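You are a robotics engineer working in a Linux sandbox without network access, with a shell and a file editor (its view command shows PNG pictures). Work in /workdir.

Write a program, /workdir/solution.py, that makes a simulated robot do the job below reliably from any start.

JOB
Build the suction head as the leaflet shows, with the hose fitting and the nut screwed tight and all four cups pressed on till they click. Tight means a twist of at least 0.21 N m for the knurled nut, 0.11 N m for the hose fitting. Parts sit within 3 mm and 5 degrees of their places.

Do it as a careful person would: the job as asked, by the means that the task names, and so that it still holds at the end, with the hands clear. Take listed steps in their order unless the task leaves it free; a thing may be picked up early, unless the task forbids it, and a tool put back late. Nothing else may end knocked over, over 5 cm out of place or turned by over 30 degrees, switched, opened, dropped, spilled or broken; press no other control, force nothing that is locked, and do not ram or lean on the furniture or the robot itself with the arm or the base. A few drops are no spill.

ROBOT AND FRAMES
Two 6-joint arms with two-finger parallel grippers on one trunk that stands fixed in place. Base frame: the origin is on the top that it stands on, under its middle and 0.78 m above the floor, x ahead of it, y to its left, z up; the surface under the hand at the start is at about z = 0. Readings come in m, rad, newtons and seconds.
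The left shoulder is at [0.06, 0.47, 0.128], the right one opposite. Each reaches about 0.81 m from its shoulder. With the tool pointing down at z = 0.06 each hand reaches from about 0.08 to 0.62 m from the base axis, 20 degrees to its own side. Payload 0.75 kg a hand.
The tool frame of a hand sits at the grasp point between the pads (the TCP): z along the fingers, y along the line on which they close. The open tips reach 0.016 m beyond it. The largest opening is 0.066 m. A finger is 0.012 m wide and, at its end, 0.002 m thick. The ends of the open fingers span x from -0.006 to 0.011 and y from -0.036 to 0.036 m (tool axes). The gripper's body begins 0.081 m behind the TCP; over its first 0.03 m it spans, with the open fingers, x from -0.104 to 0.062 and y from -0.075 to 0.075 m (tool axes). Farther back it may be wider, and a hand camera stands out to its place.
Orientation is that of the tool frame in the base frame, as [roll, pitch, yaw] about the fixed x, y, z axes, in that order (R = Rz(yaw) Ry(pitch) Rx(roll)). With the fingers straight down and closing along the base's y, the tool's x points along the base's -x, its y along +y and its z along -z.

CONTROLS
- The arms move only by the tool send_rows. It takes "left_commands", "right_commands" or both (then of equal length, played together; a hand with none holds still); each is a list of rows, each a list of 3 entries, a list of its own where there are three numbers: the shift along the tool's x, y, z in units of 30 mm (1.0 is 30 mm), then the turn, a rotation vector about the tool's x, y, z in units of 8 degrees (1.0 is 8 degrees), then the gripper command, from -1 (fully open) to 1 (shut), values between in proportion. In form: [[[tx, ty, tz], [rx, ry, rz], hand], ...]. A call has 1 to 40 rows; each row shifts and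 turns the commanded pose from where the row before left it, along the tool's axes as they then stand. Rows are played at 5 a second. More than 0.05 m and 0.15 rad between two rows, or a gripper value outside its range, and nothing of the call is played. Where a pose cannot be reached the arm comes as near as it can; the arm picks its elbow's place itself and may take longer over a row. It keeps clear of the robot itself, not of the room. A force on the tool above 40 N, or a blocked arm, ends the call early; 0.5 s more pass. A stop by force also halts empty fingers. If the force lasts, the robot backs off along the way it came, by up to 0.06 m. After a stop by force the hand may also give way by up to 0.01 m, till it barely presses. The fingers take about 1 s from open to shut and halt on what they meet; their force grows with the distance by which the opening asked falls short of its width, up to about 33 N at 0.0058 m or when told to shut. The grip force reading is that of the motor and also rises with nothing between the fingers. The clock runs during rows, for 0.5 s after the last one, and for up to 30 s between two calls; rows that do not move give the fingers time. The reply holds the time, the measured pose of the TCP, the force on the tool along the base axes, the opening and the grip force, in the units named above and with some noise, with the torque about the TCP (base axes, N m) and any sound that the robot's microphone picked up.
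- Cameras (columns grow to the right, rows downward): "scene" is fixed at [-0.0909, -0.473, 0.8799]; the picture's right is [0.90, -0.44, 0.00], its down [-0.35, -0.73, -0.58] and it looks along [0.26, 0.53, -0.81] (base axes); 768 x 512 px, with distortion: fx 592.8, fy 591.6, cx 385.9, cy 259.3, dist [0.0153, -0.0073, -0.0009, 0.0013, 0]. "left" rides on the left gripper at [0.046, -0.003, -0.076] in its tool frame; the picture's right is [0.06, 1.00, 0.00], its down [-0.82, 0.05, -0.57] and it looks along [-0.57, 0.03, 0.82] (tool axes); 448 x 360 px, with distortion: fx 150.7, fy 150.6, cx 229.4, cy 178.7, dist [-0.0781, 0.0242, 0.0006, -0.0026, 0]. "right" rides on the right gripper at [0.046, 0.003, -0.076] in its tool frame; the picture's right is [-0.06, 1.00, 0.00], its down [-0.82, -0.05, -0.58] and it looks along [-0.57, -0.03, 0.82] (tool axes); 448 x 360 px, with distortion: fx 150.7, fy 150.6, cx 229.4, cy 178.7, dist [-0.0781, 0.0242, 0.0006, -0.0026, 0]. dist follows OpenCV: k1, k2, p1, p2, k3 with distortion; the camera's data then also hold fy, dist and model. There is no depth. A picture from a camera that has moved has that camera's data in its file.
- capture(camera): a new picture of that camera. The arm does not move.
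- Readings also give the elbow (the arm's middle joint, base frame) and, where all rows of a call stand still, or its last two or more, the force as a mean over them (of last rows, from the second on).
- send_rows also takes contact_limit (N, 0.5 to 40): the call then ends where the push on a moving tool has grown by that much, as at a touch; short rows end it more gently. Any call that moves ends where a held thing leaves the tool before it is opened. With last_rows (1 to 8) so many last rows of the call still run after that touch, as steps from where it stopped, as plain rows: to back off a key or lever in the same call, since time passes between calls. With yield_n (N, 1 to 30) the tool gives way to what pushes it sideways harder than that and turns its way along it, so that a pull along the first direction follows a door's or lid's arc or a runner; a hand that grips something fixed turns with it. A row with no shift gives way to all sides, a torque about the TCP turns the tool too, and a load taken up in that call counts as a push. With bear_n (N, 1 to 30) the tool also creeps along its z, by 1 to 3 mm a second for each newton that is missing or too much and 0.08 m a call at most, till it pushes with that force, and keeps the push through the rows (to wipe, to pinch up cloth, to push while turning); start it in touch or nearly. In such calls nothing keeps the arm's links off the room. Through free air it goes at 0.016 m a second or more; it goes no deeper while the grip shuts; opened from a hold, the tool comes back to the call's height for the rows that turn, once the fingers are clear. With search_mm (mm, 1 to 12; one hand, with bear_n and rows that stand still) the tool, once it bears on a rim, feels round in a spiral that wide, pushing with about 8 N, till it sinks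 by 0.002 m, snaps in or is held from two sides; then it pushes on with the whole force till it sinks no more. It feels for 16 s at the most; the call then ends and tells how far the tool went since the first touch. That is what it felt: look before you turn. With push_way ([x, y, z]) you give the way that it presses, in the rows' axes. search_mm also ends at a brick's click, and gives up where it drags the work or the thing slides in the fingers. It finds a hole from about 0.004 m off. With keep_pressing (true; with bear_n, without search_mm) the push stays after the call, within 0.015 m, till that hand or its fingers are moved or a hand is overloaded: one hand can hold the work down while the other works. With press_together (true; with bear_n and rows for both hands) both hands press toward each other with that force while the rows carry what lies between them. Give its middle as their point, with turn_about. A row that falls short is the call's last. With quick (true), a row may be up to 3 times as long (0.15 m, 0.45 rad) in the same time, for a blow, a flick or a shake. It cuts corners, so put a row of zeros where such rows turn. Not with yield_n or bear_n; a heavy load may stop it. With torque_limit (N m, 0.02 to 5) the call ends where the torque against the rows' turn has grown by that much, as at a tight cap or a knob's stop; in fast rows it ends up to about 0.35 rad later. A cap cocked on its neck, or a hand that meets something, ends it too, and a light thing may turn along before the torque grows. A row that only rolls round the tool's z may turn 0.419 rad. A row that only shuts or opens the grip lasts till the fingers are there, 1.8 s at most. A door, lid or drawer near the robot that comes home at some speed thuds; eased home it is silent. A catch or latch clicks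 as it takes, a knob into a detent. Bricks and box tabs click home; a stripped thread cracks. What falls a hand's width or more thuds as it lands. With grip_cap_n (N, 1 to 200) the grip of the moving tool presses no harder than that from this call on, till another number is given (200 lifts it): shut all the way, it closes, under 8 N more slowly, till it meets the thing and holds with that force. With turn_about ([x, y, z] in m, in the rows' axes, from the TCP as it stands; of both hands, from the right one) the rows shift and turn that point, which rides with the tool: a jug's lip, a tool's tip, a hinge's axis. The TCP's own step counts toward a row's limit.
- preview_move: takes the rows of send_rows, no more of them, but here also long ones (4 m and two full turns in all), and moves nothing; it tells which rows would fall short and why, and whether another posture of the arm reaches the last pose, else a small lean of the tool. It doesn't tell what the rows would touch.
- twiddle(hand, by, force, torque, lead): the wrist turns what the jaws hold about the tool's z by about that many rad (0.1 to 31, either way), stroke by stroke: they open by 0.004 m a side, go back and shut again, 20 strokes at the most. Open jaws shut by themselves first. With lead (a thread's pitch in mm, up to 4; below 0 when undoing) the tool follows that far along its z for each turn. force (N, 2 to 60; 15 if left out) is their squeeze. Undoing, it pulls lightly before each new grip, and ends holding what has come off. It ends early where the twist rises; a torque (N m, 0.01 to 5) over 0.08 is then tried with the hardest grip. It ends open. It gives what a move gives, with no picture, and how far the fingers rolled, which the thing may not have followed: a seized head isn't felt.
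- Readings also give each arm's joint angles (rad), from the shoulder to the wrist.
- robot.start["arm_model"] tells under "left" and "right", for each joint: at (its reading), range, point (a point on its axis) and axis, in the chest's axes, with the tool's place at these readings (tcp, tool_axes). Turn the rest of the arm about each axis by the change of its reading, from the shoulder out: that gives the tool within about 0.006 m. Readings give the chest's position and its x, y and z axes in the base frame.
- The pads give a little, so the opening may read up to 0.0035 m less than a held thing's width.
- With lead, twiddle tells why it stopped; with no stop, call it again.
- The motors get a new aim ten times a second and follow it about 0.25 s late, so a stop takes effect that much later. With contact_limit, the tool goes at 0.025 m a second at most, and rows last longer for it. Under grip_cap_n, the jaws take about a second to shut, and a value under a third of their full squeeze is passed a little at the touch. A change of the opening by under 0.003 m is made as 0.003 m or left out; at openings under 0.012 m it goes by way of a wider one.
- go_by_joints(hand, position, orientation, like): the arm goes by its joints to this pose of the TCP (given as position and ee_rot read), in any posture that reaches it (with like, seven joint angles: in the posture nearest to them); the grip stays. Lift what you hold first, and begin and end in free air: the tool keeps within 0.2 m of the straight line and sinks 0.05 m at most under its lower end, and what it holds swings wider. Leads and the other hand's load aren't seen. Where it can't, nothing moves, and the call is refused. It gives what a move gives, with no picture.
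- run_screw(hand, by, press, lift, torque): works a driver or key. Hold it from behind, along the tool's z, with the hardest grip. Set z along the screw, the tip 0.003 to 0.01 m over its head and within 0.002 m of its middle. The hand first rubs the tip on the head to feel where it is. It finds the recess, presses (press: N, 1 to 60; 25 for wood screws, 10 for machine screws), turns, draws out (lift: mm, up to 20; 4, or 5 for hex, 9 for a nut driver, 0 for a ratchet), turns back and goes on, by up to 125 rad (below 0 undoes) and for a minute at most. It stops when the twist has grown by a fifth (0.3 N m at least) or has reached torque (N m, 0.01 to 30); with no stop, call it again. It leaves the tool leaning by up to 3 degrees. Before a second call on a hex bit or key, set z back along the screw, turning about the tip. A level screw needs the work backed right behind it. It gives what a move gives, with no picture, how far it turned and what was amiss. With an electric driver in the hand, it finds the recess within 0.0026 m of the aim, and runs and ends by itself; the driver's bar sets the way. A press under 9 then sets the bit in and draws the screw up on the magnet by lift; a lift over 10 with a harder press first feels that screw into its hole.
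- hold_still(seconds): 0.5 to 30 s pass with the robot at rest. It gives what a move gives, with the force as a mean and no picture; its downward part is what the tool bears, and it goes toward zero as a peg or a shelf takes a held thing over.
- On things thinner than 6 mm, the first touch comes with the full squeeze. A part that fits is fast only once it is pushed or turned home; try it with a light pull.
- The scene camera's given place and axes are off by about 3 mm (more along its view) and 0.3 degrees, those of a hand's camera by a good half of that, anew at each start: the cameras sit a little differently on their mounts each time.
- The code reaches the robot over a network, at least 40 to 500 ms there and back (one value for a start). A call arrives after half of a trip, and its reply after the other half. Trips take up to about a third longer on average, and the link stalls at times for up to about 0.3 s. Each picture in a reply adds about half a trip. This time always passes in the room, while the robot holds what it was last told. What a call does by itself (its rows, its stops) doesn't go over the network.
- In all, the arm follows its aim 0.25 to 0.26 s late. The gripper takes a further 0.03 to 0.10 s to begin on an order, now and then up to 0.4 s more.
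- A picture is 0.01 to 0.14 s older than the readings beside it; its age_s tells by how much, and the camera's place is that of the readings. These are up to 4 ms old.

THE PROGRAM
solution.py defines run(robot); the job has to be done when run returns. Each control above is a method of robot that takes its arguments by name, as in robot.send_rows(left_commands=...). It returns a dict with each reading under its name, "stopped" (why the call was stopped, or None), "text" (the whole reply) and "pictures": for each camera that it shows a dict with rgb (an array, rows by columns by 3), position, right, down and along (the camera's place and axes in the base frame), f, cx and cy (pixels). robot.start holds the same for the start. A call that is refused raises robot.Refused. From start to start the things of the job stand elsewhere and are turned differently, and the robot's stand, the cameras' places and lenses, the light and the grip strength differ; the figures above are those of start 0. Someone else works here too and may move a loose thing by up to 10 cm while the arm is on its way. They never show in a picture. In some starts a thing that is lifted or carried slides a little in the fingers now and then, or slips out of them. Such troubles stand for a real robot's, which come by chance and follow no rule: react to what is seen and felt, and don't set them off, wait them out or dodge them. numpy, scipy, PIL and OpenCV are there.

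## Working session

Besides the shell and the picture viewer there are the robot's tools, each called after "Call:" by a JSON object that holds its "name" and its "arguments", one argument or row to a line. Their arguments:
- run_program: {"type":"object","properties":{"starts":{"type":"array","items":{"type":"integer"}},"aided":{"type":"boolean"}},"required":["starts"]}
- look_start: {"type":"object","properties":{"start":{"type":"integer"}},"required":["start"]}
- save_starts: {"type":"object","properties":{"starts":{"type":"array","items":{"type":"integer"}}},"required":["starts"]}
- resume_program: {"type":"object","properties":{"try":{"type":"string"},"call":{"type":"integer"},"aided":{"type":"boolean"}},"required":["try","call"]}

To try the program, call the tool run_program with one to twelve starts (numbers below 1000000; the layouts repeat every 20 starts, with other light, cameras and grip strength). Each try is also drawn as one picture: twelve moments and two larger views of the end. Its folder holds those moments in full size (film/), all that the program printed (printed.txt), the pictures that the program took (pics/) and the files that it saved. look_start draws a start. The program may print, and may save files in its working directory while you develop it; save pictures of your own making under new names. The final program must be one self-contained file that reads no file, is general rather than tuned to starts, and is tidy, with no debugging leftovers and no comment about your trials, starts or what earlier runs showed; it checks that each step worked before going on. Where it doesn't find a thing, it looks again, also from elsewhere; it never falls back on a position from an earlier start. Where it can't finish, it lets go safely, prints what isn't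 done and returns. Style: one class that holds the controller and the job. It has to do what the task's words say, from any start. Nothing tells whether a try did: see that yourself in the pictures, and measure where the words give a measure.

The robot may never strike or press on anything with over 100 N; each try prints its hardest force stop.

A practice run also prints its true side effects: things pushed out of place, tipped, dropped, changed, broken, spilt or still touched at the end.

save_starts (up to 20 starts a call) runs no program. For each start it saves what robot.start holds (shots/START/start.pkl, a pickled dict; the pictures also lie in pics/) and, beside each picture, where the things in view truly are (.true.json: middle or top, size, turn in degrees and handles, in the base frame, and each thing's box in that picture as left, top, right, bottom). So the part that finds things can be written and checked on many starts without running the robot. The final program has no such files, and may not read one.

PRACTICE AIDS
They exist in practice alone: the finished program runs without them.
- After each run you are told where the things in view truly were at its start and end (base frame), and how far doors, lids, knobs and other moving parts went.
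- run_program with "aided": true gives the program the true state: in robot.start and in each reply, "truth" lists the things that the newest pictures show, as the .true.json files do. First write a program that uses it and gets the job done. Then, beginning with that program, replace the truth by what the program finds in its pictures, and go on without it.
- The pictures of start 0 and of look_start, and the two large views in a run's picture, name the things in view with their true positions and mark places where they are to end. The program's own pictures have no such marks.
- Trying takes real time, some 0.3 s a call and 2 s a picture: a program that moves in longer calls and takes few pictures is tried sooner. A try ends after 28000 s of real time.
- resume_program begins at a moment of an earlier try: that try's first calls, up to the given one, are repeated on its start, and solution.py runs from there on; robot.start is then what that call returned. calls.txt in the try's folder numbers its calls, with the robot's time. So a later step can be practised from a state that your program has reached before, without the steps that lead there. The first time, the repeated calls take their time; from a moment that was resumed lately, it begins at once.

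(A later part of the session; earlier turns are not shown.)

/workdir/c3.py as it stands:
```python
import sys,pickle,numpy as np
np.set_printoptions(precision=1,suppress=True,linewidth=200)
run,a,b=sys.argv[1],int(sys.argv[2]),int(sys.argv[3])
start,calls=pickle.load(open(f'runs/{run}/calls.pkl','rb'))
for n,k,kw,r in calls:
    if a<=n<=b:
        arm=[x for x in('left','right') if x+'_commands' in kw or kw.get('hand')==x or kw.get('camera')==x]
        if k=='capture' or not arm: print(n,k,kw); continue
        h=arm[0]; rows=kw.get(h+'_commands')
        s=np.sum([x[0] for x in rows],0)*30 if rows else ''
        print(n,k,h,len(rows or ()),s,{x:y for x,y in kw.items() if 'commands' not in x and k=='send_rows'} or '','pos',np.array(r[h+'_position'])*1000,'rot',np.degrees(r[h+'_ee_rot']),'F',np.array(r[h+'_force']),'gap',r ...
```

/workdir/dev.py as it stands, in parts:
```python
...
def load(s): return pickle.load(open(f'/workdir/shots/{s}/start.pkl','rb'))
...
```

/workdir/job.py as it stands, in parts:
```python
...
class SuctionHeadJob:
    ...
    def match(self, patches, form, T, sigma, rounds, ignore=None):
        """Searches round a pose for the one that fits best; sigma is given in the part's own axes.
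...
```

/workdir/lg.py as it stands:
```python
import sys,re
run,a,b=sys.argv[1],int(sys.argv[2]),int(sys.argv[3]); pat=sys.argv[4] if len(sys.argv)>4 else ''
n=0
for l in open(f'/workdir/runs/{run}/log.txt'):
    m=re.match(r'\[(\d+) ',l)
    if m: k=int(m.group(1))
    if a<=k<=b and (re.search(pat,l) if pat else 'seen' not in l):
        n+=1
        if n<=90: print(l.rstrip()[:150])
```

Call:
{"name": "run_program", "arguments": {
  "starts": [60,61,62,63,64,65,66,67,68,69,70,71],
  "aided": true
}}

```text
start 60: the program ran to its end; ended at 1130 s after 628 calls; force stops 0; side effects: none; picture: runs/030_start60/film.png
truly, at the start (base frame, m): manifold block middle [0.228, -0.022, 0.037], turned -90.0 degrees; fibre gasket middle [0.363, 0.148, 0.016], turned -90.0 degrees; clamp plate middle [0.364, -0.102, 0.018], turned -90.0 degrees; cup stem middle [0.155, 0.266, 0.012], turned -152.0 degrees; cup stem middle [0.29, 0.349, 0.034], turned -143.0 degrees; cup stem middle [0.164, -0.005, 0.034], turned -14.0 degrees; cup stem middle [0.294, -0.024, 0.034], turned -139.0 degrees; bellows cup middle [0.307, 0.083, 0.019], turned 64.0 degrees; bellows cup middle [0.171, -0.293, 0.019], turned 78.0 degrees; bellows cup middle [0.305, -0.191, 0.019], turned -17.0 degrees; bellows cup middle [0.207, -0.175, 0.019], turned 96.0 degrees; knurled nut middle [0.276, 0.286, 0.016], turned -76.0 degrees; hose fitting middle [0.297, -0.293, 0.017], turned -164.0 degrees; suction kit board middle [0.288, 0.023, 0.012], turned -90.0 degrees; suction head leaflet middle [0.525, 0.225, 0.133], turned -90.0 degrees; letter m middle [0.511, -0.038, 0.03], turned -98.0 degrees
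truly, at the end (base frame, m): manifold block middle [0.227, -0.023, 0.037], turned -90.0 degrees; fibre gasket middle [0.228, -0.007, 0.039], turned -90.0 degrees; clamp plate middle [0.228, -0.007, 0.05], turned -90.0 degrees; cup stem middle [0.227, 0.036, 0.053], turned 13.0 degrees; cup stem middle [0.228, 0.076, 0.053], turned -177.0 degrees; cup stem middle [0.227, -0.052, 0.053], turned -30.0 degrees; cup stem middle [0.227, -0.092, 0.053], turned -133.0 degrees; bellows cup middle [0.228, 0.076, 0.084], turned 55.0 degrees; bellows cup middle [0.227, -0.092, 0.084], turned 94.0 degrees; bellows cup middle [0.227, -0.052, 0.084], turned 6.0 degrees; bellows cup middle [0.227, 0.036, 0.084], turned 101.0 degrees; knurled nut middle [0.227, -0.008, 0.064], turned -164.0 degrees; hose fitting middle [0.227, -0.13, 0.047], turned 30.0 degrees; suction head leaflet middle [0.525, 0.225, 0.133], turned -90.0 degrees; letter w middle [0.609, -0.384, 0.072], turned -101.0 degrees; letter a middle [0.59, -0.314, 0.072], turned -11.0 degrees
The suction head is built.

start 61: the program ran to its end; ended at 1450 s after 778 calls; force stops 0; side effects: none; picture: runs/030_start61/film.png
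truly, at the start (base frame, m): manifold block middle [0.281, -0.002, 0.037], turned -116.0 degrees; fibre gasket middle [0.417, 0.107, 0.016], turned -90.0 degrees; clamp plate middle [0.417, -0.143, 0.018], turned -90.0 degrees; cup stem middle [0.297, 0.295, 0.034], turned -4.0 degrees; cup stem middle [0.351, 0.352, 0.008], turned 163.0 degrees; cup stem middle [0.332, 0.212, 0.034], turned 57.0 degrees; cup stem middle [0.247, 0.32, 0.028], turned 17.0 degrees; bellows cup middle [0.291, -0.257, 0.019], turned 177.0 degrees; bellows cup middle [0.305, -0.323, 0.019], turned 60.0 degrees; bellows cup middle [0.457, -0.31, 0.019], turned 83.0 degrees; bellows cup middle [0.235, -0.371, 0.012], turned -173.0 degrees; knurled nut middle [0.434, 0.248, 0.016], turned 61.0 degrees; hose fitting middle [0.204, -0.195, 0.014], turned -171.0 degrees; suction kit board middle [0.342, -0.018, 0.012], turned -90.0 degrees; letter m middle [0.561, -0.088, 0.03], turned -98.0 degrees; suction head leaflet middle [0.575, 0.175, 0.133], turned -90.0 degrees
truly, at the end (base frame, m): manifold block middle [0.279, -0.001, 0.037], turned -115.0 degrees; fibre gasket middle [0.286, 0.013, 0.039], turned -115.0 degrees; clamp plate middle [0.285, 0.013, 0.05], turned -115.0 degrees; cup stem middle [0.267, -0.027, 0.053], turned -29.0 degrees; cup stem middle [0.321, 0.089, 0.053], turned -5.0 degrees; cup stem middle [0.25, -0.064, 0.053], turned 27.0 degrees; cup stem middle [0.304, 0.052, 0.053], turned -13.0 degrees; bellows cup middle [0.321, 0.089, 0.085], turned -103.0 degrees; bellows cup middle [0.267, -0.027, 0.085], turned 91.0 degrees; bellows cup middle [0.304, 0.052, 0.085], turned 121.0 degrees; bellows cup middle [0.235, -0.371, 0.012], turned -173.0 degrees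; knurled nut middle [0.285, 0.013, 0.064], turned 21.0 degrees; hose fitting middle [0.234, -0.098, 0.047], turned -144.0 degrees; letter a middle [0.64, -0.364, 0.072], turned -11.0 degrees; letter w middle [0.659, -0.434, 0.072], turned -101.0 degrees; letter r middle [0.641, -0.304, 0.072], turned -101.0 degrees
Not done: put on the cups, press on the cups. Last trouble: the right hand met something.

start 62: the program ran to its end; ended at 734 s after 411 calls; force stops 0; side effects: none; picture: runs/030_start62/film.png
truly, at the start (base frame, m): manifold block middle [0.232, -0.013, 0.037], turned -90.0 degrees; fibre gasket middle [0.367, 0.157, 0.016], turned -90.0 degrees; clamp plate middle [0.367, -0.093, 0.018], turned -90.0 degrees; cup stem middle [0.329, 0.304, 0.034], turned 152.0 degrees; cup stem middle [0.262, 0.411, 0.008], turned 172.0 degrees; cup stem middle [0.173, 0.234, 0.034], turned 17.0 degrees; cup stem middle [0.122, -0.158, 0.008], turned 95.0 degrees; bellows cup middle [0.294, -0.16, 0.019], turned 156.0 degrees; bellows cup middle [0.307, -0.037, 0.019], turned 58.0 degrees; bellows cup middle [0.272, -0.229, 0.019], turned 38.0 degrees; bellows cup middle [0.446, -0.228, 0.012], turned -151.0 degrees; knurled nut middle [0.152, 0.129, 0.013], turned -52.0 degrees; hose fitting middle [0.184, -0.266, 0.017], turned -37.0 degrees; letter a middle [0.59, -0.314, 0.072], turned -11.0 degrees; suction kit board middle [0.292, 0.032, 0.012], turned -90.0 degrees; letter w middle [0.609, -0.384, 0.072], turned -101.0 degrees
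truly, at the end (base frame, m): manifold block middle [0.23, -0.015, 0.037], turned -91.0 degrees; fibre gasket middle [0.23, 0.0, 0.04], turned -91.0 degrees; clamp plate middle [0.367, -0.093, 0.018], turned -90.0 degrees; cup stem middle [0.329, 0.304, 0.034], turned 152.0 degrees; cup stem middle [0.262, 0.411, 0.008], turned 172.0 degrees; cup stem middle [0.173, 0.234, 0.034], turned 17.0 degrees; cup stem middle [0.125, -0.157, 0.008], turned 101.0 degrees; bellows cup middle [0.294, -0.16, 0.019], turned 156.0 degrees; bellows cup middle [0.307, -0.037, 0.019], turned 58.0 degrees; bellows cup middle [0.272, -0.229, 0.019], turned 38.0 degrees; bellows cup middle [0.446, -0.228, 0.012], turned -151.0 degrees; knurled nut middle [0.152, 0.129, 0.013], turned -52.0 degrees; hose fitting middle [0.228, -0.122, 0.047], turned 30.0 degrees; letter w middle [0.609, -0.384, 0.072], turned -101.0 degrees; suction head leaflet middle [0.525, 0.225, 0.133], turned -90.0 degrees; letter a middle [0.59, -0.314, 0.072], turned -11.0 degrees
Not done: put in the stems, lay on the clamp plate, put on the nut, tighten the nut, put on the cups, press on the cups. Last trouble: the stem cannot be taken.

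start 63: the program ran to its end; ended at 1070 s after 608 calls; force stops 0; side effects: none; picture: runs/030_start63/film.png
truly, at the start (base frame, m): manifold block middle [0.232, -0.013, 0.037], turned -90.0 degrees; fibre gasket middle [0.367, 0.157, 0.016], turned -90.0 degrees; clamp plate middle [0.367, -0.093, 0.018], turned -90.0 degrees; cup stem middle [0.305, 0.164, 0.034], turned -84.0 degrees; cup stem middle [0.153, 0.15, 0.028], turned 13.0 degrees; cup stem middle [0.299, 0.354, 0.034], turned 119.0 degrees; cup stem middle [0.249, 0.349, 0.034], turned -97.0 degrees; bellows cup middle [0.185, -0.294, 0.019], turned 39.0 degrees; bellows cup middle [0.383, -0.295, 0.019], turned 39.0 degrees; bellows cup middle [0.286, -0.181, 0.019], turned -112.0 degrees; bellows cup middle [0.3, -0.105, 0.019], turned -33.0 degrees; knurled nut middle [0.169, 0.096, 0.016], turned 79.0 degrees; hose fitting middle [0.358, -0.227, 0.017], turned 145.0 degrees; suction head leaflet middle [0.525, 0.225, 0.133], turned -90.0 degrees; letter m middle [0.511, -0.038, 0.03], turned -98.0 degrees; suction kit board middle [0.292, 0.032, 0.012], turned -90.0 degrees
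truly, at the end (base frame, m): manifold block middle [0.231, -0.013, 0.037], turned -91.0 degrees; fibre gasket middle [0.231, 0.002, 0.039], turned -91.0 degrees; clamp plate middle [0.232, 0.002, 0.05], turned -91.0 degrees; cup stem middle [0.231, -0.042, 0.053], turned -100.0 degrees; cup stem middle [0.23, -0.082, 0.053], turned 13.0 degrees; cup stem middle [0.232, 0.085, 0.053], turned 78.0 degrees; cup stem middle [0.232, 0.046, 0.053], turned -133.0 degrees; bellows cup middle [0.231, -0.042, 0.084], turned 56.0 degrees; bellows cup middle [0.23, -0.082, 0.084], turned 81.0 degrees; bellows cup middle [0.232, 0.046, 0.084], turned -95.0 degrees; bellows cup middle [0.232, 0.086, 0.084], turned -55.0 degrees; knurled nut middle [0.231, 0.002, 0.064], turned -14.0 degrees; hose fitting middle [0.23, -0.12, 0.047], turned 155.0 degrees; suction head leaflet middle [0.525, 0.225, 0.133], turned -90.0 degrees; letter w middle [0.609, -0.384, 0.072], turned -101.0 degrees; letter a middle [0.59, -0.314, 0.072], turned -11.0 degrees
The suction head is built.

start 64: the program ran to its end; ended at 937 s after 584 calls; force stops 0; side effects: none; picture: runs/030_start64/film.png
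truly, at the start (base frame, m): manifold block middle [0.232, -0.063, 0.037], turned -90.0 degrees; fibre gasket middle [0.367, 0.107, 0.016], turned -90.0 degrees; clamp plate middle [0.367, -0.143, 0.018], turned -90.0 degrees; cup stem middle [0.205, 0.35, 0.008], turned -5.0 degrees; cup stem middle [0.244, 0.113, 0.034], turned 69.0 degrees; cup stem middle [0.309, 0.038, 0.034], turned 94.0 degrees; cup stem middle [0.122, 0.171, 0.008], turned 46.0 degrees; bellows cup middle [0.358, -0.317, 0.019], turned 175.0 degrees; bellows cup middle [0.216, -0.319, 0.019], turned -179.0 degrees; bellows cup middle [0.288, -0.251, 0.019], turned -122.0 degrees; bellows cup middle [0.304, -0.045, 0.019], turned -6.0 degrees; knurled nut middle [0.165, 0.035, 0.016], turned -160.0 degrees; hose fitting middle [0.39, -0.277, 0.017], turned 97.0 degrees; suction head leaflet middle [0.525, 0.175, 0.133], turned -90.0 degrees; suction kit board middle [0.292, -0.018, 0.012], turned -90.0 degrees; letter r middle [0.591, -0.304, 0.072], turned -101.0 degrees
truly, at the end (base frame, m): manifold block middle [0.231, -0.064, 0.037], turned -91.0 degrees; fibre gasket middle [0.232, -0.05, 0.04], turned -91.0 degrees; clamp plate middle [0.367, -0.143, 0.018], turned -90.0 degrees; cup stem middle [0.205, 0.35, 0.008], turned -5.0 degrees; cup stem middle [0.231, -0.093, 0.053], turned 56.0 degrees; cup stem middle [0.231, -0.134, 0.053], turned 86.0 degrees; cup stem middle [0.119, 0.184, 0.008], turned -70.0 degrees; bellows cup middle [0.358, -0.317, 0.019], turned 175.0 degrees; bellows cup middle [0.216, -0.319, 0.019], turned -179.0 degrees; bellows cup middle [0.288, -0.251, 0.019], turned -122.0 degrees; bellows cup middle [0.304, -0.045, 0.019], turned -6.0 degrees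; knurled nut middle [0.165, 0.035, 0.016], turned -160.0 degrees; hose fitting middle [0.23, -0.171, 0.047], turned -31.0 degrees; letter a middle [0.59, -0.364, 0.072], turned -11.0 degrees; letter w middle [0.609, -0.434, 0.072], turned -101.0 degrees; letter r middle [0.591, -0.304, 0.072], turned -101.0 degrees
Not done: put in the stems, lay on the clamp plate, put on the nut, tighten the nut, put on the cups, press on the cups. Last trouble: no free way for the left arm.

start 65: the program ran to its end; ended at 1149 s after 673 calls; force stops 0; side effects: none; picture: runs/030_start65/film.png
truly, at the start (base frame, m): manifold block middle [0.217, -0.044, 0.035], turned 19.0 degrees; fibre gasket middle [0.41, 0.044, 0.016], turned -90.0 degrees; clamp plate middle [0.411, -0.206, 0.018], turned -90.0 degrees; cup stem middle [0.224, 0.159, 0.034], turned 96.0 degrees; cup stem middle [0.222, 0.059, 0.034], turned -114.0 degrees; cup stem middle [0.431, 0.18, 0.034], turned -67.0 degrees; cup stem middle [0.357, 0.207, 0.034], turned 146.0 degrees; bellows cup middle [0.354, -0.293, 0.019], turned 135.0 degrees; bellows cup middle [0.3, -0.223, 0.019], turned 150.0 degrees; bellows cup middle [0.399, -0.367, 0.019], turned 12.0 degrees; bellows cup middle [0.233, -0.228, 0.019], turned 10.0 degrees; knurled nut middle [0.324, 0.125, 0.016], turned 33.0 degrees; hose fitting middle [0.447, -0.395, 0.017], turned -86.0 degrees; suction head leaflet middle [0.575, 0.125, 0.133], turned -90.0 degrees; suction kit board middle [0.335, -0.082, 0.012], turned -90.0 degrees; letter m middle [0.561, -0.138, 0.03], turned -98.0 degrees
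truly, at the end (base frame, m): manifold block middle [0.314, -0.028, 0.037], turned -90.0 degrees; fibre gasket middle [0.314, -0.013, 0.039], turned -90.0 degrees; clamp plate middle [0.313, -0.013, 0.05], turned -90.0 degrees; cup stem middle [0.313, -0.058, 0.053], turned 104.0 degrees; cup stem middle [0.314, -0.097, 0.053], turned -137.0 degrees; cup stem middle [0.314, 0.03, 0.053], turned -46.0 degrees; cup stem middle [0.313, 0.071, 0.053], turned 131.0 degrees; bellows cup middle [0.313, -0.058, 0.084], turned 162.0 degrees; bellows cup middle [0.313, 0.071, 0.084], turned 128.0 degrees; bellows cup middle [0.314, -0.097, 0.084], turned 53.0 degrees; bellows cup middle [0.314, 0.03, 0.084], turned 16.0 degrees; knurled nut middle [0.314, -0.013, 0.064], turned -24.0 degrees; hose fitting middle [0.314, -0.135, 0.047], turned 83.0 degrees; letter a middle [0.64, -0.414, 0.072], turned -11.0 degrees; letter w middle [0.659, -0.484, 0.072], turned -101.0 degrees; letter r middle [0.641, -0.354, 0.072], turned -101.0 degrees
The suction head is built.

start 66: the program ran to its end; ended at 827 s after 463 calls; force stops 0; side effects: none; picture: runs/030_start66/film.png
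truly, at the start (base frame, m): manifold block middle [0.232, -0.063, 0.037], turned -90.0 degrees; fibre gasket middle [0.367, 0.107, 0.016], turned -90.0 degrees; clamp plate middle [0.367, -0.143, 0.018], turned -90.0 degrees; cup stem middle [0.394, 0.274, 0.034], turned 167.0 degrees; cup stem middle [0.192, 0.322, 0.028], turned 116.0 degrees; cup stem middle [0.27, 0.292, 0.034], turned -62.0 degrees; cup stem middle [0.167, 0.127, 0.034], turned -56.0 degrees; bellows cup middle [0.392, -0.347, 0.019], turned -142.0 degrees; bellows cup middle [0.267, -0.301, 0.019], turned 81.0 degrees; bellows cup middle [0.315, -0.147, 0.019], turned -177.0 degrees; bellows cup middle [0.431, -0.1, 0.013], turned -60.0 degrees; knurled nut middle [0.152, 0.05, 0.013], turned -92.0 degrees; hose fitting middle [0.228, -0.228, 0.017], turned -71.0 degrees; suction head leaflet middle [0.525, 0.175, 0.133], turned -90.0 degrees; suction kit board middle [0.292, -0.018, 0.012], turned -90.0 degrees; letter m middle [0.511, -0.088, 0.03], turned -98.0 degrees
truly, at the end (base frame, m): manifold block middle [0.23, -0.065, 0.037], turned -91.0 degrees; fibre gasket middle [0.231, -0.05, 0.04], turned -91.0 degrees; clamp plate middle [0.18, -0.048, 0.01], turned -91.0 degrees; cup stem middle [0.23, -0.094, 0.053], turned 106.0 degrees; cup stem middle [0.232, 0.034, 0.053], turned 93.0 degrees; cup stem middle [0.231, -0.006, 0.053], turned -89.0 degrees; cup stem middle [0.229, -0.134, 0.053], turned -77.0 degrees; bellows cup middle [0.392, -0.347, 0.019], turned -142.0 degrees; bellows cup middle [0.267, -0.301, 0.019], turned 81.0 degrees; bellows cup middle [0.315, -0.147, 0.019], turned -177.0 degrees; bellows cup middle [0.431, -0.1, 0.013], turned -60.0 degrees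; knurled nut middle [0.144, 0.052, 0.01], turned -59.0 degrees; hose fitting middle [0.228, -0.172, 0.047], turned 89.0 degrees; letter a middle [0.59, -0.364, 0.072], turned -11.0 degrees; letter w middle [0.609, -0.434, 0.072], turned -101.0 degrees; letter r middle [0.591, -0.304, 0.072], turned -101.0 degrees
Not done: lay on the clamp plate, put on the nut, tighten the nut, put on the cups, press on the cups. Last trouble: the plate cannot be brought to its place.

start 67: the program ran to its end; ended at 835 s after 535 calls; force stops 13, the hardest at 40 N; side effects: none; picture: runs/030_start67/film.png
truly, at the start (base frame, m): manifold block middle [0.169, 0.014, 0.035], turned 117.0 degrees; fibre gasket middle [0.367, 0.107, 0.016], turned -90.0 degrees; clamp plate middle [0.367, -0.143, 0.018], turned -90.0 degrees; cup stem middle [0.296, 0.058, 0.034], turned 176.0 degrees; cup stem middle [0.296, -0.106, 0.034], turned -39.0 degrees; cup stem middle [0.373, 0.267, 0.034], turned -41.0 degrees; cup stem middle [0.278, 0.163, 0.034], turned 143.0 degrees; bellows cup middle [0.183, -0.284, 0.019], turned -14.0 degrees; bellows cup middle [0.448, -0.332, 0.012], turned 68.0 degrees; bellows cup middle [0.234, -0.22, 0.019], turned -95.0 degrees; bellows cup middle [0.294, -0.031, 0.019], turned -147.0 degrees; knurled nut middle [0.298, 0.221, 0.016], turned -84.0 degrees; hose fitting middle [0.244, -0.149, 0.017], turned -59.0 degrees; suction head leaflet middle [0.525, 0.175, 0.133], turned -90.0 degrees; suction kit board middle [0.292, -0.018, 0.012], turned -90.0 degrees; letter m middle [0.511, -0.088, 0.03], turned -98.0 degrees
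truly, at the end (base frame, m): manifold block middle [0.159, 0.037, 0.035], turned 117.0 degrees; fibre gasket middle [0.367, 0.107, 0.016], turned -90.0 degrees; clamp plate middle [0.367, -0.143, 0.018], turned -90.0 degrees; cup stem middle [0.296, 0.058, 0.034], turned 176.0 degrees; cup stem middle [0.296, -0.106, 0.034], turned -39.0 degrees; cup stem middle [0.373, 0.267, 0.034], turned -41.0 degrees; cup stem middle [0.278, 0.163, 0.034], turned 143.0 degrees; bellows cup middle [0.183, -0.284, 0.019], turned -14.0 degrees; bellows cup middle [0.448, -0.332, 0.012], turned 68.0 degrees; bellows cup middle [0.234, -0.22, 0.019], turned -95.0 degrees; bellows cup middle [0.294, -0.031, 0.019], turned -147.0 degrees; knurled nut middle [0.298, 0.221, 0.016], turned -84.0 degrees; hose fitting middle [0.292, -0.244, 0.023], turned -1.0 degrees; letter a middle [0.59, -0.364, 0.072], turned -11.0 degrees; letter w middle [0.609, -0.434, 0.072], turned -101.0 degrees; suction head leaflet middle [0.525, 0.175, 0.133], turned -90.0 degrees
Not done: lay the block ready, put in the hose fitting, tighten the hose fitting, lay on the gasket, put in the stems, lay on the clamp plate, put on the nut, tighten the nut, put on the cups, press on the cups. Last trouble: the right arm was stopped on its way.

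start 68: the program ran to its end; ended at 1323 s after 687 calls; force stops 0; side effects: none; picture: runs/030_start68/film.png
truly, at the start (base frame, m): manifold block middle [0.158, -0.194, 0.035], turned -87.0 degrees; fibre gasket middle [0.367, 0.057, 0.016], turned -90.0 degrees; clamp plate middle [0.367, -0.193, 0.018], turned -90.0 degrees; cup stem middle [0.374, 0.302, 0.008], turned -44.0 degrees; cup stem middle [0.312, -0.091, 0.034], turned -10.0 degrees; cup stem middle [0.384, 0.195, 0.034], turned -9.0 degrees; cup stem middle [0.246, 0.239, 0.034], turned -66.0 degrees; bellows cup middle [0.393, -0.358, 0.019], turned 117.0 degrees; bellows cup middle [0.322, -0.324, 0.019], turned -7.0 degrees; bellows cup middle [0.192, -0.002, 0.019], turned 45.0 degrees; bellows cup middle [0.315, -0.386, 0.019], turned 51.0 degrees; knurled nut middle [0.31, 0.147, 0.016], turned 113.0 degrees; hose fitting middle [0.217, -0.41, 0.011], turned -113.0 degrees; suction kit board middle [0.292, -0.068, 0.012], turned -90.0 degrees; suction head leaflet middle [0.525, 0.125, 0.133], turned -90.0 degrees; letter m middle [0.511, -0.138, 0.03], turned -98.0 degrees
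truly, at the end (base frame, m): manifold block middle [0.267, -0.011, 0.037], turned -101.0 degrees; fibre gasket middle [0.27, 0.003, 0.039], turned -101.0 degrees; clamp plate middle [0.27, 0.004, 0.05], turned -101.0 degrees; cup stem middle [0.286, 0.086, 0.053], turned -144.0 degrees; cup stem middle [0.254, -0.079, 0.053], turned -7.0 degrees; cup stem middle [0.278, 0.047, 0.053], turned -76.0 degrees; bellows cup middle [0.262, -0.039, 0.084], turned 165.0 degrees; bellows cup middle [0.278, 0.047, 0.084], turned 34.0 degrees; bellows cup middle [0.286, 0.086, 0.084], turned 62.0 degrees; bellows cup middle [0.254, -0.079, 0.084], turned 92.0 degrees; knurled nut middle [0.27, 0.004, 0.064], turned 56.0 degrees; hose fitting middle [0.248, -0.116, 0.047], turned 29.0 degrees; letter a middle [0.59, -0.414, 0.072], turned -11.0 degrees; letter w middle [0.609, -0.484, 0.072], turned -101.0 degrees; letter r middle [0.591, -0.354, 0.072], turned -101.0 degrees; letter box middle [0.616, -0.433, 0.047], turned -102.0 degrees
The suction head is built.

start 69: the program ran to its end; ended at 353 s after 190 calls; force stops 0; side effects: none; picture: runs/030_start69/film.png
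truly, at the start (base frame, m): manifold block middle [0.212, -0.016, 0.035], turned 162.0 degrees; fibre gasket middle [0.417, 0.107, 0.016], turned -90.0 degrees; clamp plate middle [0.417, -0.143, 0.018], turned -90.0 degrees; cup stem middle [0.34, 0.135, 0.034], turned 163.0 degrees; cup stem middle [0.171, 0.261, 0.008], turned 46.0 degrees; cup stem middle [0.42, 0.31, 0.034], turned -47.0 degrees; cup stem middle [0.23, -0.145, 0.034], turned 171.0 degrees; bellows cup middle [0.296, -0.165, 0.019], turned -174.0 degrees; bellows cup middle [0.466, -0.334, 0.019], turned 91.0 degrees; bellows cup middle [0.26, -0.326, 0.019], turned 35.0 degrees; bellows cup middle [0.315, -0.239, 0.019], turned -71.0 degrees; knurled nut middle [0.413, 0.242, 0.016], turned -35.0 degrees; hose fitting middle [0.363, -0.149, 0.017], turned 43.0 degrees; suction kit board middle [0.342, -0.018, 0.012], turned -90.0 degrees; suction head leaflet middle [0.575, 0.175, 0.133], turned -90.0 degrees; letter m middle [0.561, -0.088, 0.03], turned -98.0 degrees
truly, at the end (base frame, m): manifold block middle [0.322, -0.009, 0.037], turned -90.0 degrees; fibre gasket middle [0.417, 0.107, 0.016], turned -90.0 degrees; clamp plate middle [0.417, -0.143, 0.018], turned -90.0 degrees; cup stem middle [0.34, 0.135, 0.034], turned 163.0 degrees; cup stem middle [0.171, 0.261, 0.008], turned 46.0 degrees; cup stem middle [0.42, 0.31, 0.034], turned -47.0 degrees; cup stem middle [0.23, -0.145, 0.034], turned 171.0 degrees; bellows cup middle [0.296, -0.165, 0.019], turned -174.0 degrees; bellows cup middle [0.466, -0.334, 0.019], turned 91.0 degrees; bellows cup middle [0.26, -0.326, 0.019], turned 34.0 degrees; bellows cup middle [0.315, -0.239, 0.019], turned -71.0 degrees; knurled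 nut middle [0.413, 0.242, 0.016], turned -35.0 degrees; hose fitting middle [0.363, -0.149, 0.017], turned 36.0 degrees; letter a middle [0.64, -0.364, 0.072], turned -11.0 degrees; letter w middle [0.659, -0.434, 0.072], turned -101.0 degrees
Not done: put in the hose fitting, tighten the hose fitting, lay on the gasket, put in the stems, lay on the clamp plate, put on the nut, tighten the nut, put on the cups, press on the cups. Last trouble: the fitting cannot be taken.

start 70: the program ran to its end; ended at 624 s after 322 calls; force stops 0; side effects: none; picture: runs/030_start70/film.png
truly, at the start (base frame, m): manifold block middle [0.232, -0.063, 0.037], turned -90.0 degrees; fibre gasket middle [0.367, 0.107, 0.016], turned -90.0 degrees; clamp plate middle [0.367, -0.143, 0.018], turned -90.0 degrees; cup stem middle [0.124, 0.124, 0.008], turned -95.0 degrees; cup stem middle [0.152, 0.176, 0.028], turned 28.0 degrees; cup stem middle [0.31, -0.046, 0.034], turned 155.0 degrees; cup stem middle [0.262, 0.131, 0.034], turned 144.0 degrees; bellows cup middle [0.146, -0.043, 0.012], turned 113.0 degrees; bellows cup middle [0.17, -0.137, 0.019], turned 36.0 degrees; bellows cup middle [0.302, -0.103, 0.019], turned 50.0 degrees; bellows cup middle [0.212, -0.303, 0.019], turned -132.0 degrees; knurled nut middle [0.321, 0.306, 0.016], turned 104.0 degrees; hose fitting middle [0.364, -0.348, 0.017], turned -74.0 degrees; suction kit board middle [0.292, -0.018, 0.012], turned -90.0 degrees; suction head leaflet middle [0.525, 0.175, 0.133], turned -90.0 degrees; letter m middle [0.511, -0.088, 0.03], turned -98.0 degrees
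truly, at the end (base frame, m): manifold block middle [0.231, -0.063, 0.037], turned -90.0 degrees; fibre gasket middle [0.231, -0.047, 0.04], turned -91.0 degrees; clamp plate middle [0.367, -0.143, 0.018], turned -90.0 degrees; cup stem middle [0.124, 0.124, 0.008], turned -95.0 degrees; cup stem middle [0.152, 0.176, 0.028], turned 28.0 degrees; cup stem middle [0.231, -0.132, 0.053], turned 156.0 degrees; cup stem middle [0.262, 0.131, 0.034], turned 144.0 degrees; bellows cup middle [0.146, -0.043, 0.012], turned 113.0 degrees; bellows cup middle [0.17, -0.137, 0.019], turned 36.0 degrees; bellows cup middle [0.302, -0.103, 0.019], turned 50.0 degrees; bellows cup middle [0.212, -0.303, 0.019], turned -132.0 degrees; knurled nut middle [0.321, 0.306, 0.016], turned 104.0 degrees; hose fitting middle [0.231, -0.17, 0.047], turned 30.0 degrees; letter a middle [0.59, -0.364, 0.072], turned -11.0 degrees; letter w middle [0.609, -0.434, 0.072], turned -101.0 degrees; letter r middle [0.591, -0.304, 0.072], turned -101.0 degrees
Not done: put in the stems, lay on the clamp plate, put on the nut, tighten the nut, put on the cups, press on the cups. Last trouble: the stem cannot be taken.

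start 71: the program ran to its end; ended at 375 s after 210 calls; force stops 0; side effects: none; picture: runs/030_start71/film.png
truly, at the start (base frame, m): manifold block middle [0.232, -0.013, 0.037], turned -90.0 degrees; fibre gasket middle [0.367, 0.157, 0.016], turned -90.0 degrees; clamp plate middle [0.367, -0.093, 0.018], turned -90.0 degrees; cup stem middle [0.227, 0.369, 0.028], turned 160.0 degrees; cup stem middle [0.304, 0.058, 0.034], turned -88.0 degrees; cup stem middle [0.122, 0.109, 0.008], turned -89.0 degrees; cup stem middle [0.174, 0.023, 0.034], turned 67.0 degrees; bellows cup middle [0.311, -0.119, 0.019], turned 63.0 degrees; bellows cup middle [0.431, -0.163, 0.013], turned -168.0 degrees; bellows cup middle [0.309, -0.192, 0.019], turned -144.0 degrees; bellows cup middle [0.391, -0.307, 0.013], turned -23.0 degrees; knurled nut middle [0.357, 0.322, 0.016], turned 25.0 degrees; hose fitting middle [0.21, -0.272, 0.017], turned -140.0 degrees; suction kit board middle [0.292, 0.032, 0.012], turned -90.0 degrees; suction head leaflet middle [0.525, 0.225, 0.133], turned -90.0 degrees; letter r middle [0.591, -0.254, 0.072], turned -101.0 degrees
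truly, at the end (base frame, m): manifold block middle [0.232, -0.013, 0.037], turned -90.0 degrees; fibre gasket middle [0.367, 0.157, 0.016], turned -90.0 degrees; clamp plate middle [0.367, -0.093, 0.018], turned -90.0 degrees; cup stem middle [0.304, 0.058, 0.034], turned -88.0 degrees; cup stem middle [0.122, 0.109, 0.008], turned -89.0 degrees; cup stem middle [0.174, 0.023, 0.034], turned 67.0 degrees; bellows cup middle [0.311, -0.119, 0.019], turned 63.0 degrees; bellows cup middle [0.431, -0.163, 0.013], turned -168.0 degrees; bellows cup middle [0.309, -0.192, 0.019], turned -144.0 degrees; bellows cup middle [0.391, -0.307, 0.013], turned -23.0 degrees; hose fitting middle [0.21, -0.272, 0.017], turned -140.0 degrees; suction head leaflet middle [0.525, 0.225, 0.133], turned -90.0 degrees; letter w middle [0.609, -0.384, 0.072], turned -101.0 degrees; letter a middle [0.59, -0.314, 0.072], turned -11.0 degrees; letter r middle [0.591, -0.254, 0.072], turned -101.0 degrees; letter box middle [0.616, -0.333, 0.047], turned -102.0 degrees
Not done: put in the hose fitting, tighten the hose fitting, lay on the gasket, put in the stems, lay on the clamp plate, put on the nut, tighten the nut, put on the cups, press on the cups. Last trouble: the right hand met something.
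```

```bash
cd /workdir; cat > tr.py <<'E'
import sys,glob,re
for d in sorted(glob.glob(f'/workdir/runs/{sys.argv[1]}_start*')):
    out=[];step=''
    for l in open(d+'/log.txt'):
        m=re.match(r'\[(\d+) \d+s\] +(.*)',l)
        if not m: continue
        n,t=m.groups()
        if t.startswith('STEP') and 'recover' not in t: step=t[5:].split(' cpu')[0]
        if re.match('TROUBLE|RETRY|CRASH|REFUSED',t) or 'crack' in t or 'thud' in t:
            t=t.replace('TROUBLE ','').replace('send_rows ','')[:60]
            if out and out[-1][1]==(step,t): out[-1][2]+=1
            else: out.append([n,(step,t),1])
    print(d.split('/')[-1],'; '.join(f'{n} [{a.split()[-1]}] {b}'+(f' x{c}' if c>1 else '') for n,(a,b),c in out[:14]))
E
python tr.py 030
```

```text
030_start60 
030_start61 144 [gasket] the gasket slipped out of the fingers; 606 [cups] the right hand met something x13
030_start62 180 [stems] no free way for the right arm x3; 270 [stems] the stem cannot be taken x4; 322 [stems] no free way for the right arm x2; 378 [stems] the stem cannot be taken x4
030_start63 
030_start64 233 [stems] the stem cannot be taken; 255 [stems] no free way for the left arm; 277 [stems] the stem cannot be taken x3; 319 [stems] no free way for the left arm x6; 523 [stems] the stem slipped out of the fingers; 569 [stems] no free way for the left arm
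030_start65 
030_start66 311 [plate] the plate slipped out of the fingers; 350 [plate] the plate cannot be brought to its place x12
030_start67 75 [ready] the right arm was stopped on its way x13
030_start68 
030_start69 67 [fitting] the fitting cannot be taken x13
030_start70 199 [stems] the stem cannot be taken x13
030_start71 42 [fitting] the right hand met something x2; 67 [fitting] the fitting cannot be taken; 80 [fitting] the right hand met something x10
```

```bash
cd /workdir; python lg.py 030_start61 596 625; python c3.py 030_start61 600 607; echo; python lg.py 030_start71 30 70; python c3.py 030_start71 37 43
```

```text
[598 1139s]    shows cup 286 0.68 [ 1.   1.2 -0.2]
[599 1141s] STEP put on the cups cpu 49
[603 1145s] inspect cup 300 0.48 [ 230.8 -358.3    9.3] [ 0.3 -0.5 -1. ] 70
[603 1145s] move cup right 2.54 -15.0 [ 261.5 -242.6    6.6]
[605 1151s]    shows cup 314 0.83 [-0.1  0.7 -2.9]
[606 1153s]    send_rows  {'right hand out of reach, approached as far as the arm can': "row 4 (row 4: the arm would meet the robot's body; short by 0
[606 1153s] TROUBLE the right hand met something
[607 1154s] STEP recover cpu 51
[613 1163s] STEP put on the cups cpu 51
[617 1170s] inspect cup 376 0.57 [ 231.2 -359.2    9.8] [ 0.3 -0.9  0.6] 70
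[617 1170s] move cup right 2.55 -15.0 [ 261.7 -242.6    6.5]
[619 1176s]    shows cup 319 0.76 [-0.3  0.8 -3.1]
[620 1178s]    send_rows  {'right hand out of reach, approached as far as the arm can': "row 4 (row 4: the arm would meet the robot's body; short by 0
[620 1178s] TROUBLE the right hand met something
[621 1179s] STEP recover cpu 53
600 send_rows right 10 [306.2 -50.4  86.6]  pos [ 207.5 -328.5   54.9] rot [ 179.9    1.5 -105. ] F [4.  5.6 0.1] gap 0.0659  
601 capture {'camera': 'right'}
602 send_rows right 3 [ -4.9 -73.9  -0.7]  pos [ 278.3 -339.1   54.3] rot [-179.     1.5  -90.6] F [-6.  -3.6  1.3] gap 0.0659  
603 capture {'camera': 'right'}
604 send_rows right 16 [ 86.5  37.9 -27.9]  pos [ 242.3 -387.8   63.4] rot [176.9  53.4 -98. ] F [ 0.5 -0.8  3.2] gap 0.0428  
605 capture {'camera': 'right'}
606 send_rows right 6 [16.1 -1.  11.6]  pos [ 243.  -387.3   53.4] rot [177.   53.6 -97.9] F [0.8 0.4 4.7] gap 0.0428  
607 hold_still {'seconds': 0.5}

[33 60s] block at [228.2   2.8  37.6] [0.6 0.2]
[34 61s] STEP put in the hose fitting cpu 18
[39 72s] inspect fitting 192 0.36 [ 219.3 -260.3   17.6] [ 0.7 -1.  -0.4] 90
[39 72s] move fitting right 1.07 60.0 [ 183.9 -192.     6. ]
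[41 76s]    shows fitting 335 0.35 [-0.3  0.1 -0.8]
[42 78s]    send_rows  {'right hand out of reach, approached as far as the arm can': "row 5 (row 5: the arm would meet the robot's body; short by 0.00
[42 78s] TROUBLE the right hand met something
[43 79s] STEP recover cpu 19
[49 90s] STEP put in the hose fitting cpu 19
[53 96s] inspect fitting 226 0.39 [ 218.8 -260.4   16.8] [-0.3 -0.1 -0.7] 89
[53 96s] move fitting right 1.13 60.0 [ 183.7 -192.     6. ]
[55 100s]    shows fitting 339 0.34 [ 0.   0.1 -0.7]
[56 102s]    send_rows  {'right hand out of reach, approached as far as the arm can': "row 5 (row 5: the arm would meet the robot's body; short by 0.0
[56 102s] TROUBLE the right hand met something
[57 103s] STEP recover cpu 21
[63 115s] STEP put in the hose fitting cpu 21
[67 120s] inspect fitting 217 0.39 [ 218.8 -260.7   16.1] [ 0.2 -0.3 -0.7] 90
[67 120s] TROUBLE the fitting cannot be taken
[68 123s] STEP recover cpu 22
37 capture {'camera': 'right'}
38 send_rows right 4 [  0.1 -72.6   1.2]  pos [ 173.3 -228.9   59.9] rot [-178.3    0.1  -12.3] F [-3.  -7.7  0.6] gap 0.066  
39 capture {'camera': 'right'}
40 send_rows right 11 [19.2 47.7 -5.1]  pos [ 195.8 -273.1   64.3] rot [168.3 -29.6  51. ] F [1.8 7.9 0. ] gap 0.0399  
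41 capture {'camera': 'right'}
42 send_rows right 6 [-9.5 -5.4 16.3]  pos [ 195.1 -270.7   54.7] rot [168.9 -30.1  51.1] F [-2.7  1.4  5.6] gap 0.0399  
43 hold_still {'seconds': 0.5}
```

```bash
cd /workdir; python lg.py 030_start67 30 90; python c3.py 030_start67 68 76; ls runs/030_start67 runs/030_start67/film | head -30
```

```text
[33 61s] block at [169.5   3.1  36.5] [-3.9 -0.2]
[38 71s] inspect fitting 226 0.4 [ 229.9 -133.1   16.5] [ 0.4 -0.  -0.9] 89
[38 71s] move fitting right 1.73 55.0 [ 290.2 -238.8    6. ]
[40 78s]    shows fitting 366 0.3 [0.3 0.1 0.2]
[43 82s]    shows fitting 488 0.4 [-0.2 -0.2 -0. ]
[46 87s] reach fitting right error [-0.5  5.5 -3.  -0.8 -0.3  0.1]
[48 89s] take fitting gap 0.0235 centred by -0.83
[49 89s]    load fitting 0.36 turn 2.8 [ 0.1 -0.1 -0.2]
[49 89s]    truth fitting [ 2.2 -1.2  1.7] tilt 90 est 89
[52 100s]    load fitting 0.41 turn 0.9 [-2.4 -0.2  4.4]
[52 100s]    truth fitting [-1.5  0.5  3.6] tilt 2 est 1
[55 103s]    load fitting 0.44 turn 0.9 [-2.6 -0.2  4.6]
[55 103s]    truth fitting [-1.9 -0.1  4.1] tilt 2 est 1
[57 107s] line up fitting [ 0.   0.  -0.1] [0.1 0.4 0. ]
[61 113s] move block right 3.08 0.0 [206.1 -11.2  38. ]
[70 132s] reach block right error [-0.1  2.  -0.8 -0.   0.3 -0.9]
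[72 134s] take block gap 0.0559 centred by -0.11
[73 134s]    load block [-11.8  -0.2  -2.7] [ 0.1 -0. ]
[73 134s]    truth block [1.4 1.2 0.2] tilt 3 est 4
[75 138s]    send_rows stopped in row 8 (right hand): the force on the tool passed its limit at 40 N (the readings are from after the stop) {'stops so
[75 138s] TROUBLE the right arm was stopped on its way
[76 139s]    hold_still  {'stops so far': '1, the hardest at 40 N'}
[76 139s] STEP recover cpu 23
[77 141s]    send_rows  {'stops so far': '1, the hardest at 40 N'}
[78 142s]    go_by_joints  {'stops so far': '1, the hardest at 40 N'}
[79 143s]    send_rows  {'stops so far': '1, the hardest at 40 N'}
[80 143s]    load block [-11.9  -0.2  -2.4] [-0.7 -0.1]
[80 143s]    truth block [2.4 1.4 0.6] tilt 2 est 3
[81 145s]    send_rows  {'stops so far': '1, the hardest at 40 N'}
[82 147s]    send_rows  {'stops so far': '1, the hardest at 40 N'}
[83 147s]    load block [-12.2  -0.2  -2.4] [-0.7  0. ]
[83 147s]    truth block [2.3 1.1 0. ] tilt 3 est 3
[84 149s]    send_rows  {'stops so far': '1, the hardest at 40 N'}
[85 151s]    send_rows  {'stops so far': '1, the hardest at 40 N'}
[85 151s] line up block [ 0.6 -0.1  0.1] [0.3 1.5 1.5]
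[86 152s]    send_rows  {'stops so far': '1, the hardest at 40 N'}
[87 153s]    send_rows  {'stops so far': '1, the hardest at 40 N'}
[88 155s]    send_rows  {'stops so far': '1, the hardest at 40 N'}
[89 157s]    send_rows  {'stops so far': '1, the hardest at 40 N'}
[90 158s]    send_rows  {'stops so far': '1, the hardest at 40 N'}
68 send_rows right 6 [ 0.1 -0.7  8.8]  pos [172.9   7.4  35.2] rot [178.2   2.2 116.2] F [-2.6 -7.9  1. ] gap 0.066  
69 send_rows right 6 [0.4 0.1 2.6]  pos [173.1   7.7  33.5] rot [178.    2.  116.2] F [0.2 3.8 2.7] gap 0.066  
70 send_rows right 6 [ 0.2 -0.1  3. ]  pos [173.    7.6  31.5] rot [178.    1.9 116.2] F [-1.4 -3.8  2.3] gap 0.066  
71 send_rows right 2 [-0.2  0.9 -4.8]  pos [172.9   7.6  31.4] rot [178.    1.9 116.2] F [ 0.5  1.2 -0.6] gap 0.066  
72 send_rows right 2 [0. 0. 0.] {'grip_cap_n': 200} pos [173.1   7.6  31.5] rot [178.    1.9 116.2] F [-0.1  1.4  0.2] gap 0.0559  
73 capture {'camera': 'right'}
74 send_rows right 6 [ -0.8   2.2 -47.9]  pos [171.    0.7  48.7] rot [-179.6    4.8  116.2] F [  1.8   8.9 -19.8] gap 0.0559  
75 send_rows right 29 [-37.  -31.9  23.3]  pos [175.7  -8.5  79.2] rot [-173.4    5.9  139.3] F [-0.4 -1.7 -5.5] gap 0.0559 stopped in row 8 (right hand): the force on the to 
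76 hold_still {'seconds': 0.5}
runs/030_start67:
calls.pkl
calls.txt
film
film.png
job_used.py
log.txt
pics
printed.txt
solution.py
st
truths.pkl

runs/030_start67/film:
00_0s.png
01_30s.png
02_100s.png
03_143s.png
04_196s.png
05_259s.png
06_372s.png
07_496s.png
08_558s.png
09_647s.png
10_764s.png
11_835s.png
```

View /workdir/runs/030_start67/film.png

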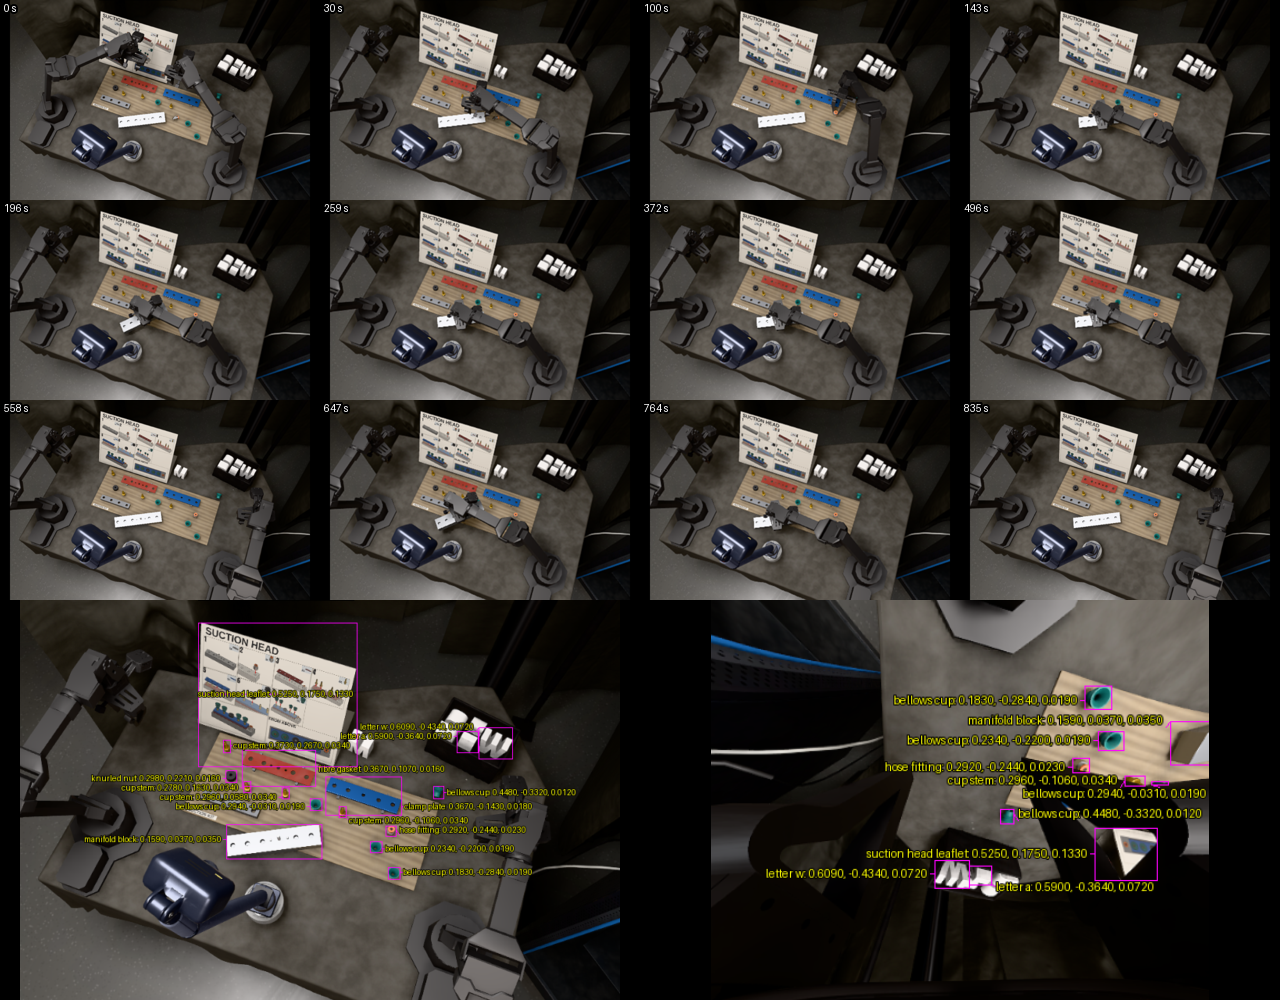

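```bash
cd /workdir; python c3.py 030_start67 0 600 | grep "force on the" | cut -c1-170; python - <<'E'
import pickle,numpy as np
np.set_printoptions(precision=2,suppress=True,linewidth=200)
start,calls=pickle.load(open('runs/030_start67/calls.pkl','rb'))
for n,k,kw,r in calls:
    if n==75:
        for row in kw['right_commands'][:12]: print(np.array(row[0])*30,np.array(row[1])*8)
        print(r['text'][:900])
E
```

```text
75 send_rows right 29 [-37.  -31.9  23.3]  pos [175.7  -8.5  79.2] rot [-173.4    5.9  139.3] F [-0.4 -1.7 -5.5] gap 0.0559 stopped in row 8 (right hand): the force on th
112 send_rows right 29 [-46.5 -36.3  22.5]  pos [175.7  -5.2  78.2] rot [-174.1    6.8  134.9] F [-0.3 -0.8 -5.3] gap 0.0559 stopped in row 7 (right hand): the force on t
149 send_rows right 29 [-45.1 -37.6  22.8]  pos [176.4   0.3  82. ] rot [-175.1    6.8  133. ] F [ 0.1 -2.1 -7. ] gap 0.0559 stopped in row 7 (right hand): the force on t
186 send_rows right 29 [-44.3 -39.2  23.1]  pos [177.5   2.1  81.8] rot [-174.4    6.2  136.8] F [-1.1 -3.1 -7.3] gap 0.0559 stopped in row 8 (right hand): the force on t
223 send_rows right 29 [-48.  -41.4  23. ]  pos [175.7   2.   79.8] rot [-174.     6.5  136.2] F [-0.6 -5.2 -7.4] gap 0.0559 stopped in row 8 (right hand): the force on t
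260 send_rows right 29 [-36.3 -42.7  23.1]  pos [173.4   4.7  79.3] rot [-174.1    6.8  135.7] F [ -2.9 -13.4 -10.1] gap 0.0559 stopped in row 7 (right hand): the force o
297 send_rows right 29 [-34.6 -42.3  23.6]  pos [173.9   8.5  80.9] rot [-174.4    6.   137.8] F [-1.4 -7.8 -9.6] gap 0.0559 stopped in row 8 (right hand): the force on t
334 send_rows right 29 [-37.1 -44.   23.9]  pos [170.9   7.6  76.8] rot [-174.5    7.4  131.9] F [-1.5 -8.8 -9. ] gap 0.0559 stopped in row 7 (right hand): the force on t
371 send_rows right 29 [-32.6 -46.1  23.2]  pos [172.5  13.6  82.3] rot [-174.4    6.   136.9] F [ -3.2 -11.5 -10. ] gap 0.0559 stopped in row 8 (right hand): the force o
408 send_rows right 29 [-34.8 -43.9  23.3]  pos [170.6  11.6  82.7] rot [-174.4    7.1  132.2] F [ -3.4 -19.2 -12. ] gap 0.0559 stopped in row 7 (right hand): the force o
445 send_rows right 29 [-36.7 -44.5  23.5]  pos [168.3  12.1  79.4] rot [-174.6    7.   131.9] F [-1.2 -6.  -7.8] gap 0.0559 stopped in row 7 (right hand): the force on t
482 send_rows right 29 [-33.7 -48.1  23. ]  pos [169.2  17.7  83.3] rot [-174.6    6.4  134. ] F [ -2.5 -10.6  -9.8] gap 0.0559 stopped in row 7 (right hand): the force o
519 send_rows right 29 [-36.7 -46.8  23.4]  pos [169.3  16.   82.9] rot [-174.6    6.2  133.8] F [ -2.4 -12.7  -9.5] gap 0.0559 stopped in row 7 (right hand): the force o
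[-6.02 -5.16  4.09] [ 2.13 -2.7  -0.1 ]
[ -1.96  -0.13 -23.69] [ 0. -0. -0.]
[ -1.97  -0.13 -23.69] [ 0. -0. -0.]
[-2.23  1.45  0.16] [ 0.06  0.21 -7.73]
[-2.17  1.01  0.14] [ 0.02  0.2  -6.96]
[-2.53  0.8   0.15] [-0.01  0.22 -7.73]
[-2.35  0.39  0.12] [-0.03  0.2  -6.95]
[-2.65  0.09  0.13] [-0.07  0.21 -7.72]
[-2.37 -0.26  0.11] [-0.09  0.18 -6.95]
[-2.57 -0.62  0.12] [-0.12  0.18 -7.72]
[-2.21 -0.88  0.1 ] [-0.13  0.15 -6.95]
[-2.3  -1.29  0.1 ] [-0.17  0.14 -7.72]
clock: 138.1
left_position: [0.2731, 0.4686, 0.2382]
left_ee_rot: [3.119, 0.061, 2.869]
left_force: [1.0, -0.1, 1.2]
left_ft_torque: [0.0, -0.03, 0.0]
left_finger_gap: 0.066
left_finger_force: 0.0
left_joint angles: [0.012, -0.525, 0.0, 2.03, -0.005, 1.574, -0.26]
left_elbow: [-0.0389, 0.4708, 0.417]
right_position: [0.1757, -0.0085, 0.0792]
right_ee_rot: [-3.026, 0.103, 2.431]
right_force: [-0.4, -1.7, -5.5]
right_ft_torque: [-0.15, -0.02, 0.03]
right_finger_gap: 0.0559
right_finger_force: 32.5
right_joint angles: [1.34, 0.579, 0.0, 1.227, -0.037, 1.485, 2.063]
right_elbow: [0.1089, -0.2621, 0.347]
right joints allow a turn about the tool's z of: [0.873, -5.061]
chest position: [0.0, -0.0001, 0.128]
chest axes: [[1.0, 0.0, -0.0001], [0.0, 1.0, 0.0], [0.0001, 0.0, 1.0]]
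stops so far: 1, the hardest at 40 N
stopped in row 8 (right hand): the force on the tool passed its limit at 40 N (the
```

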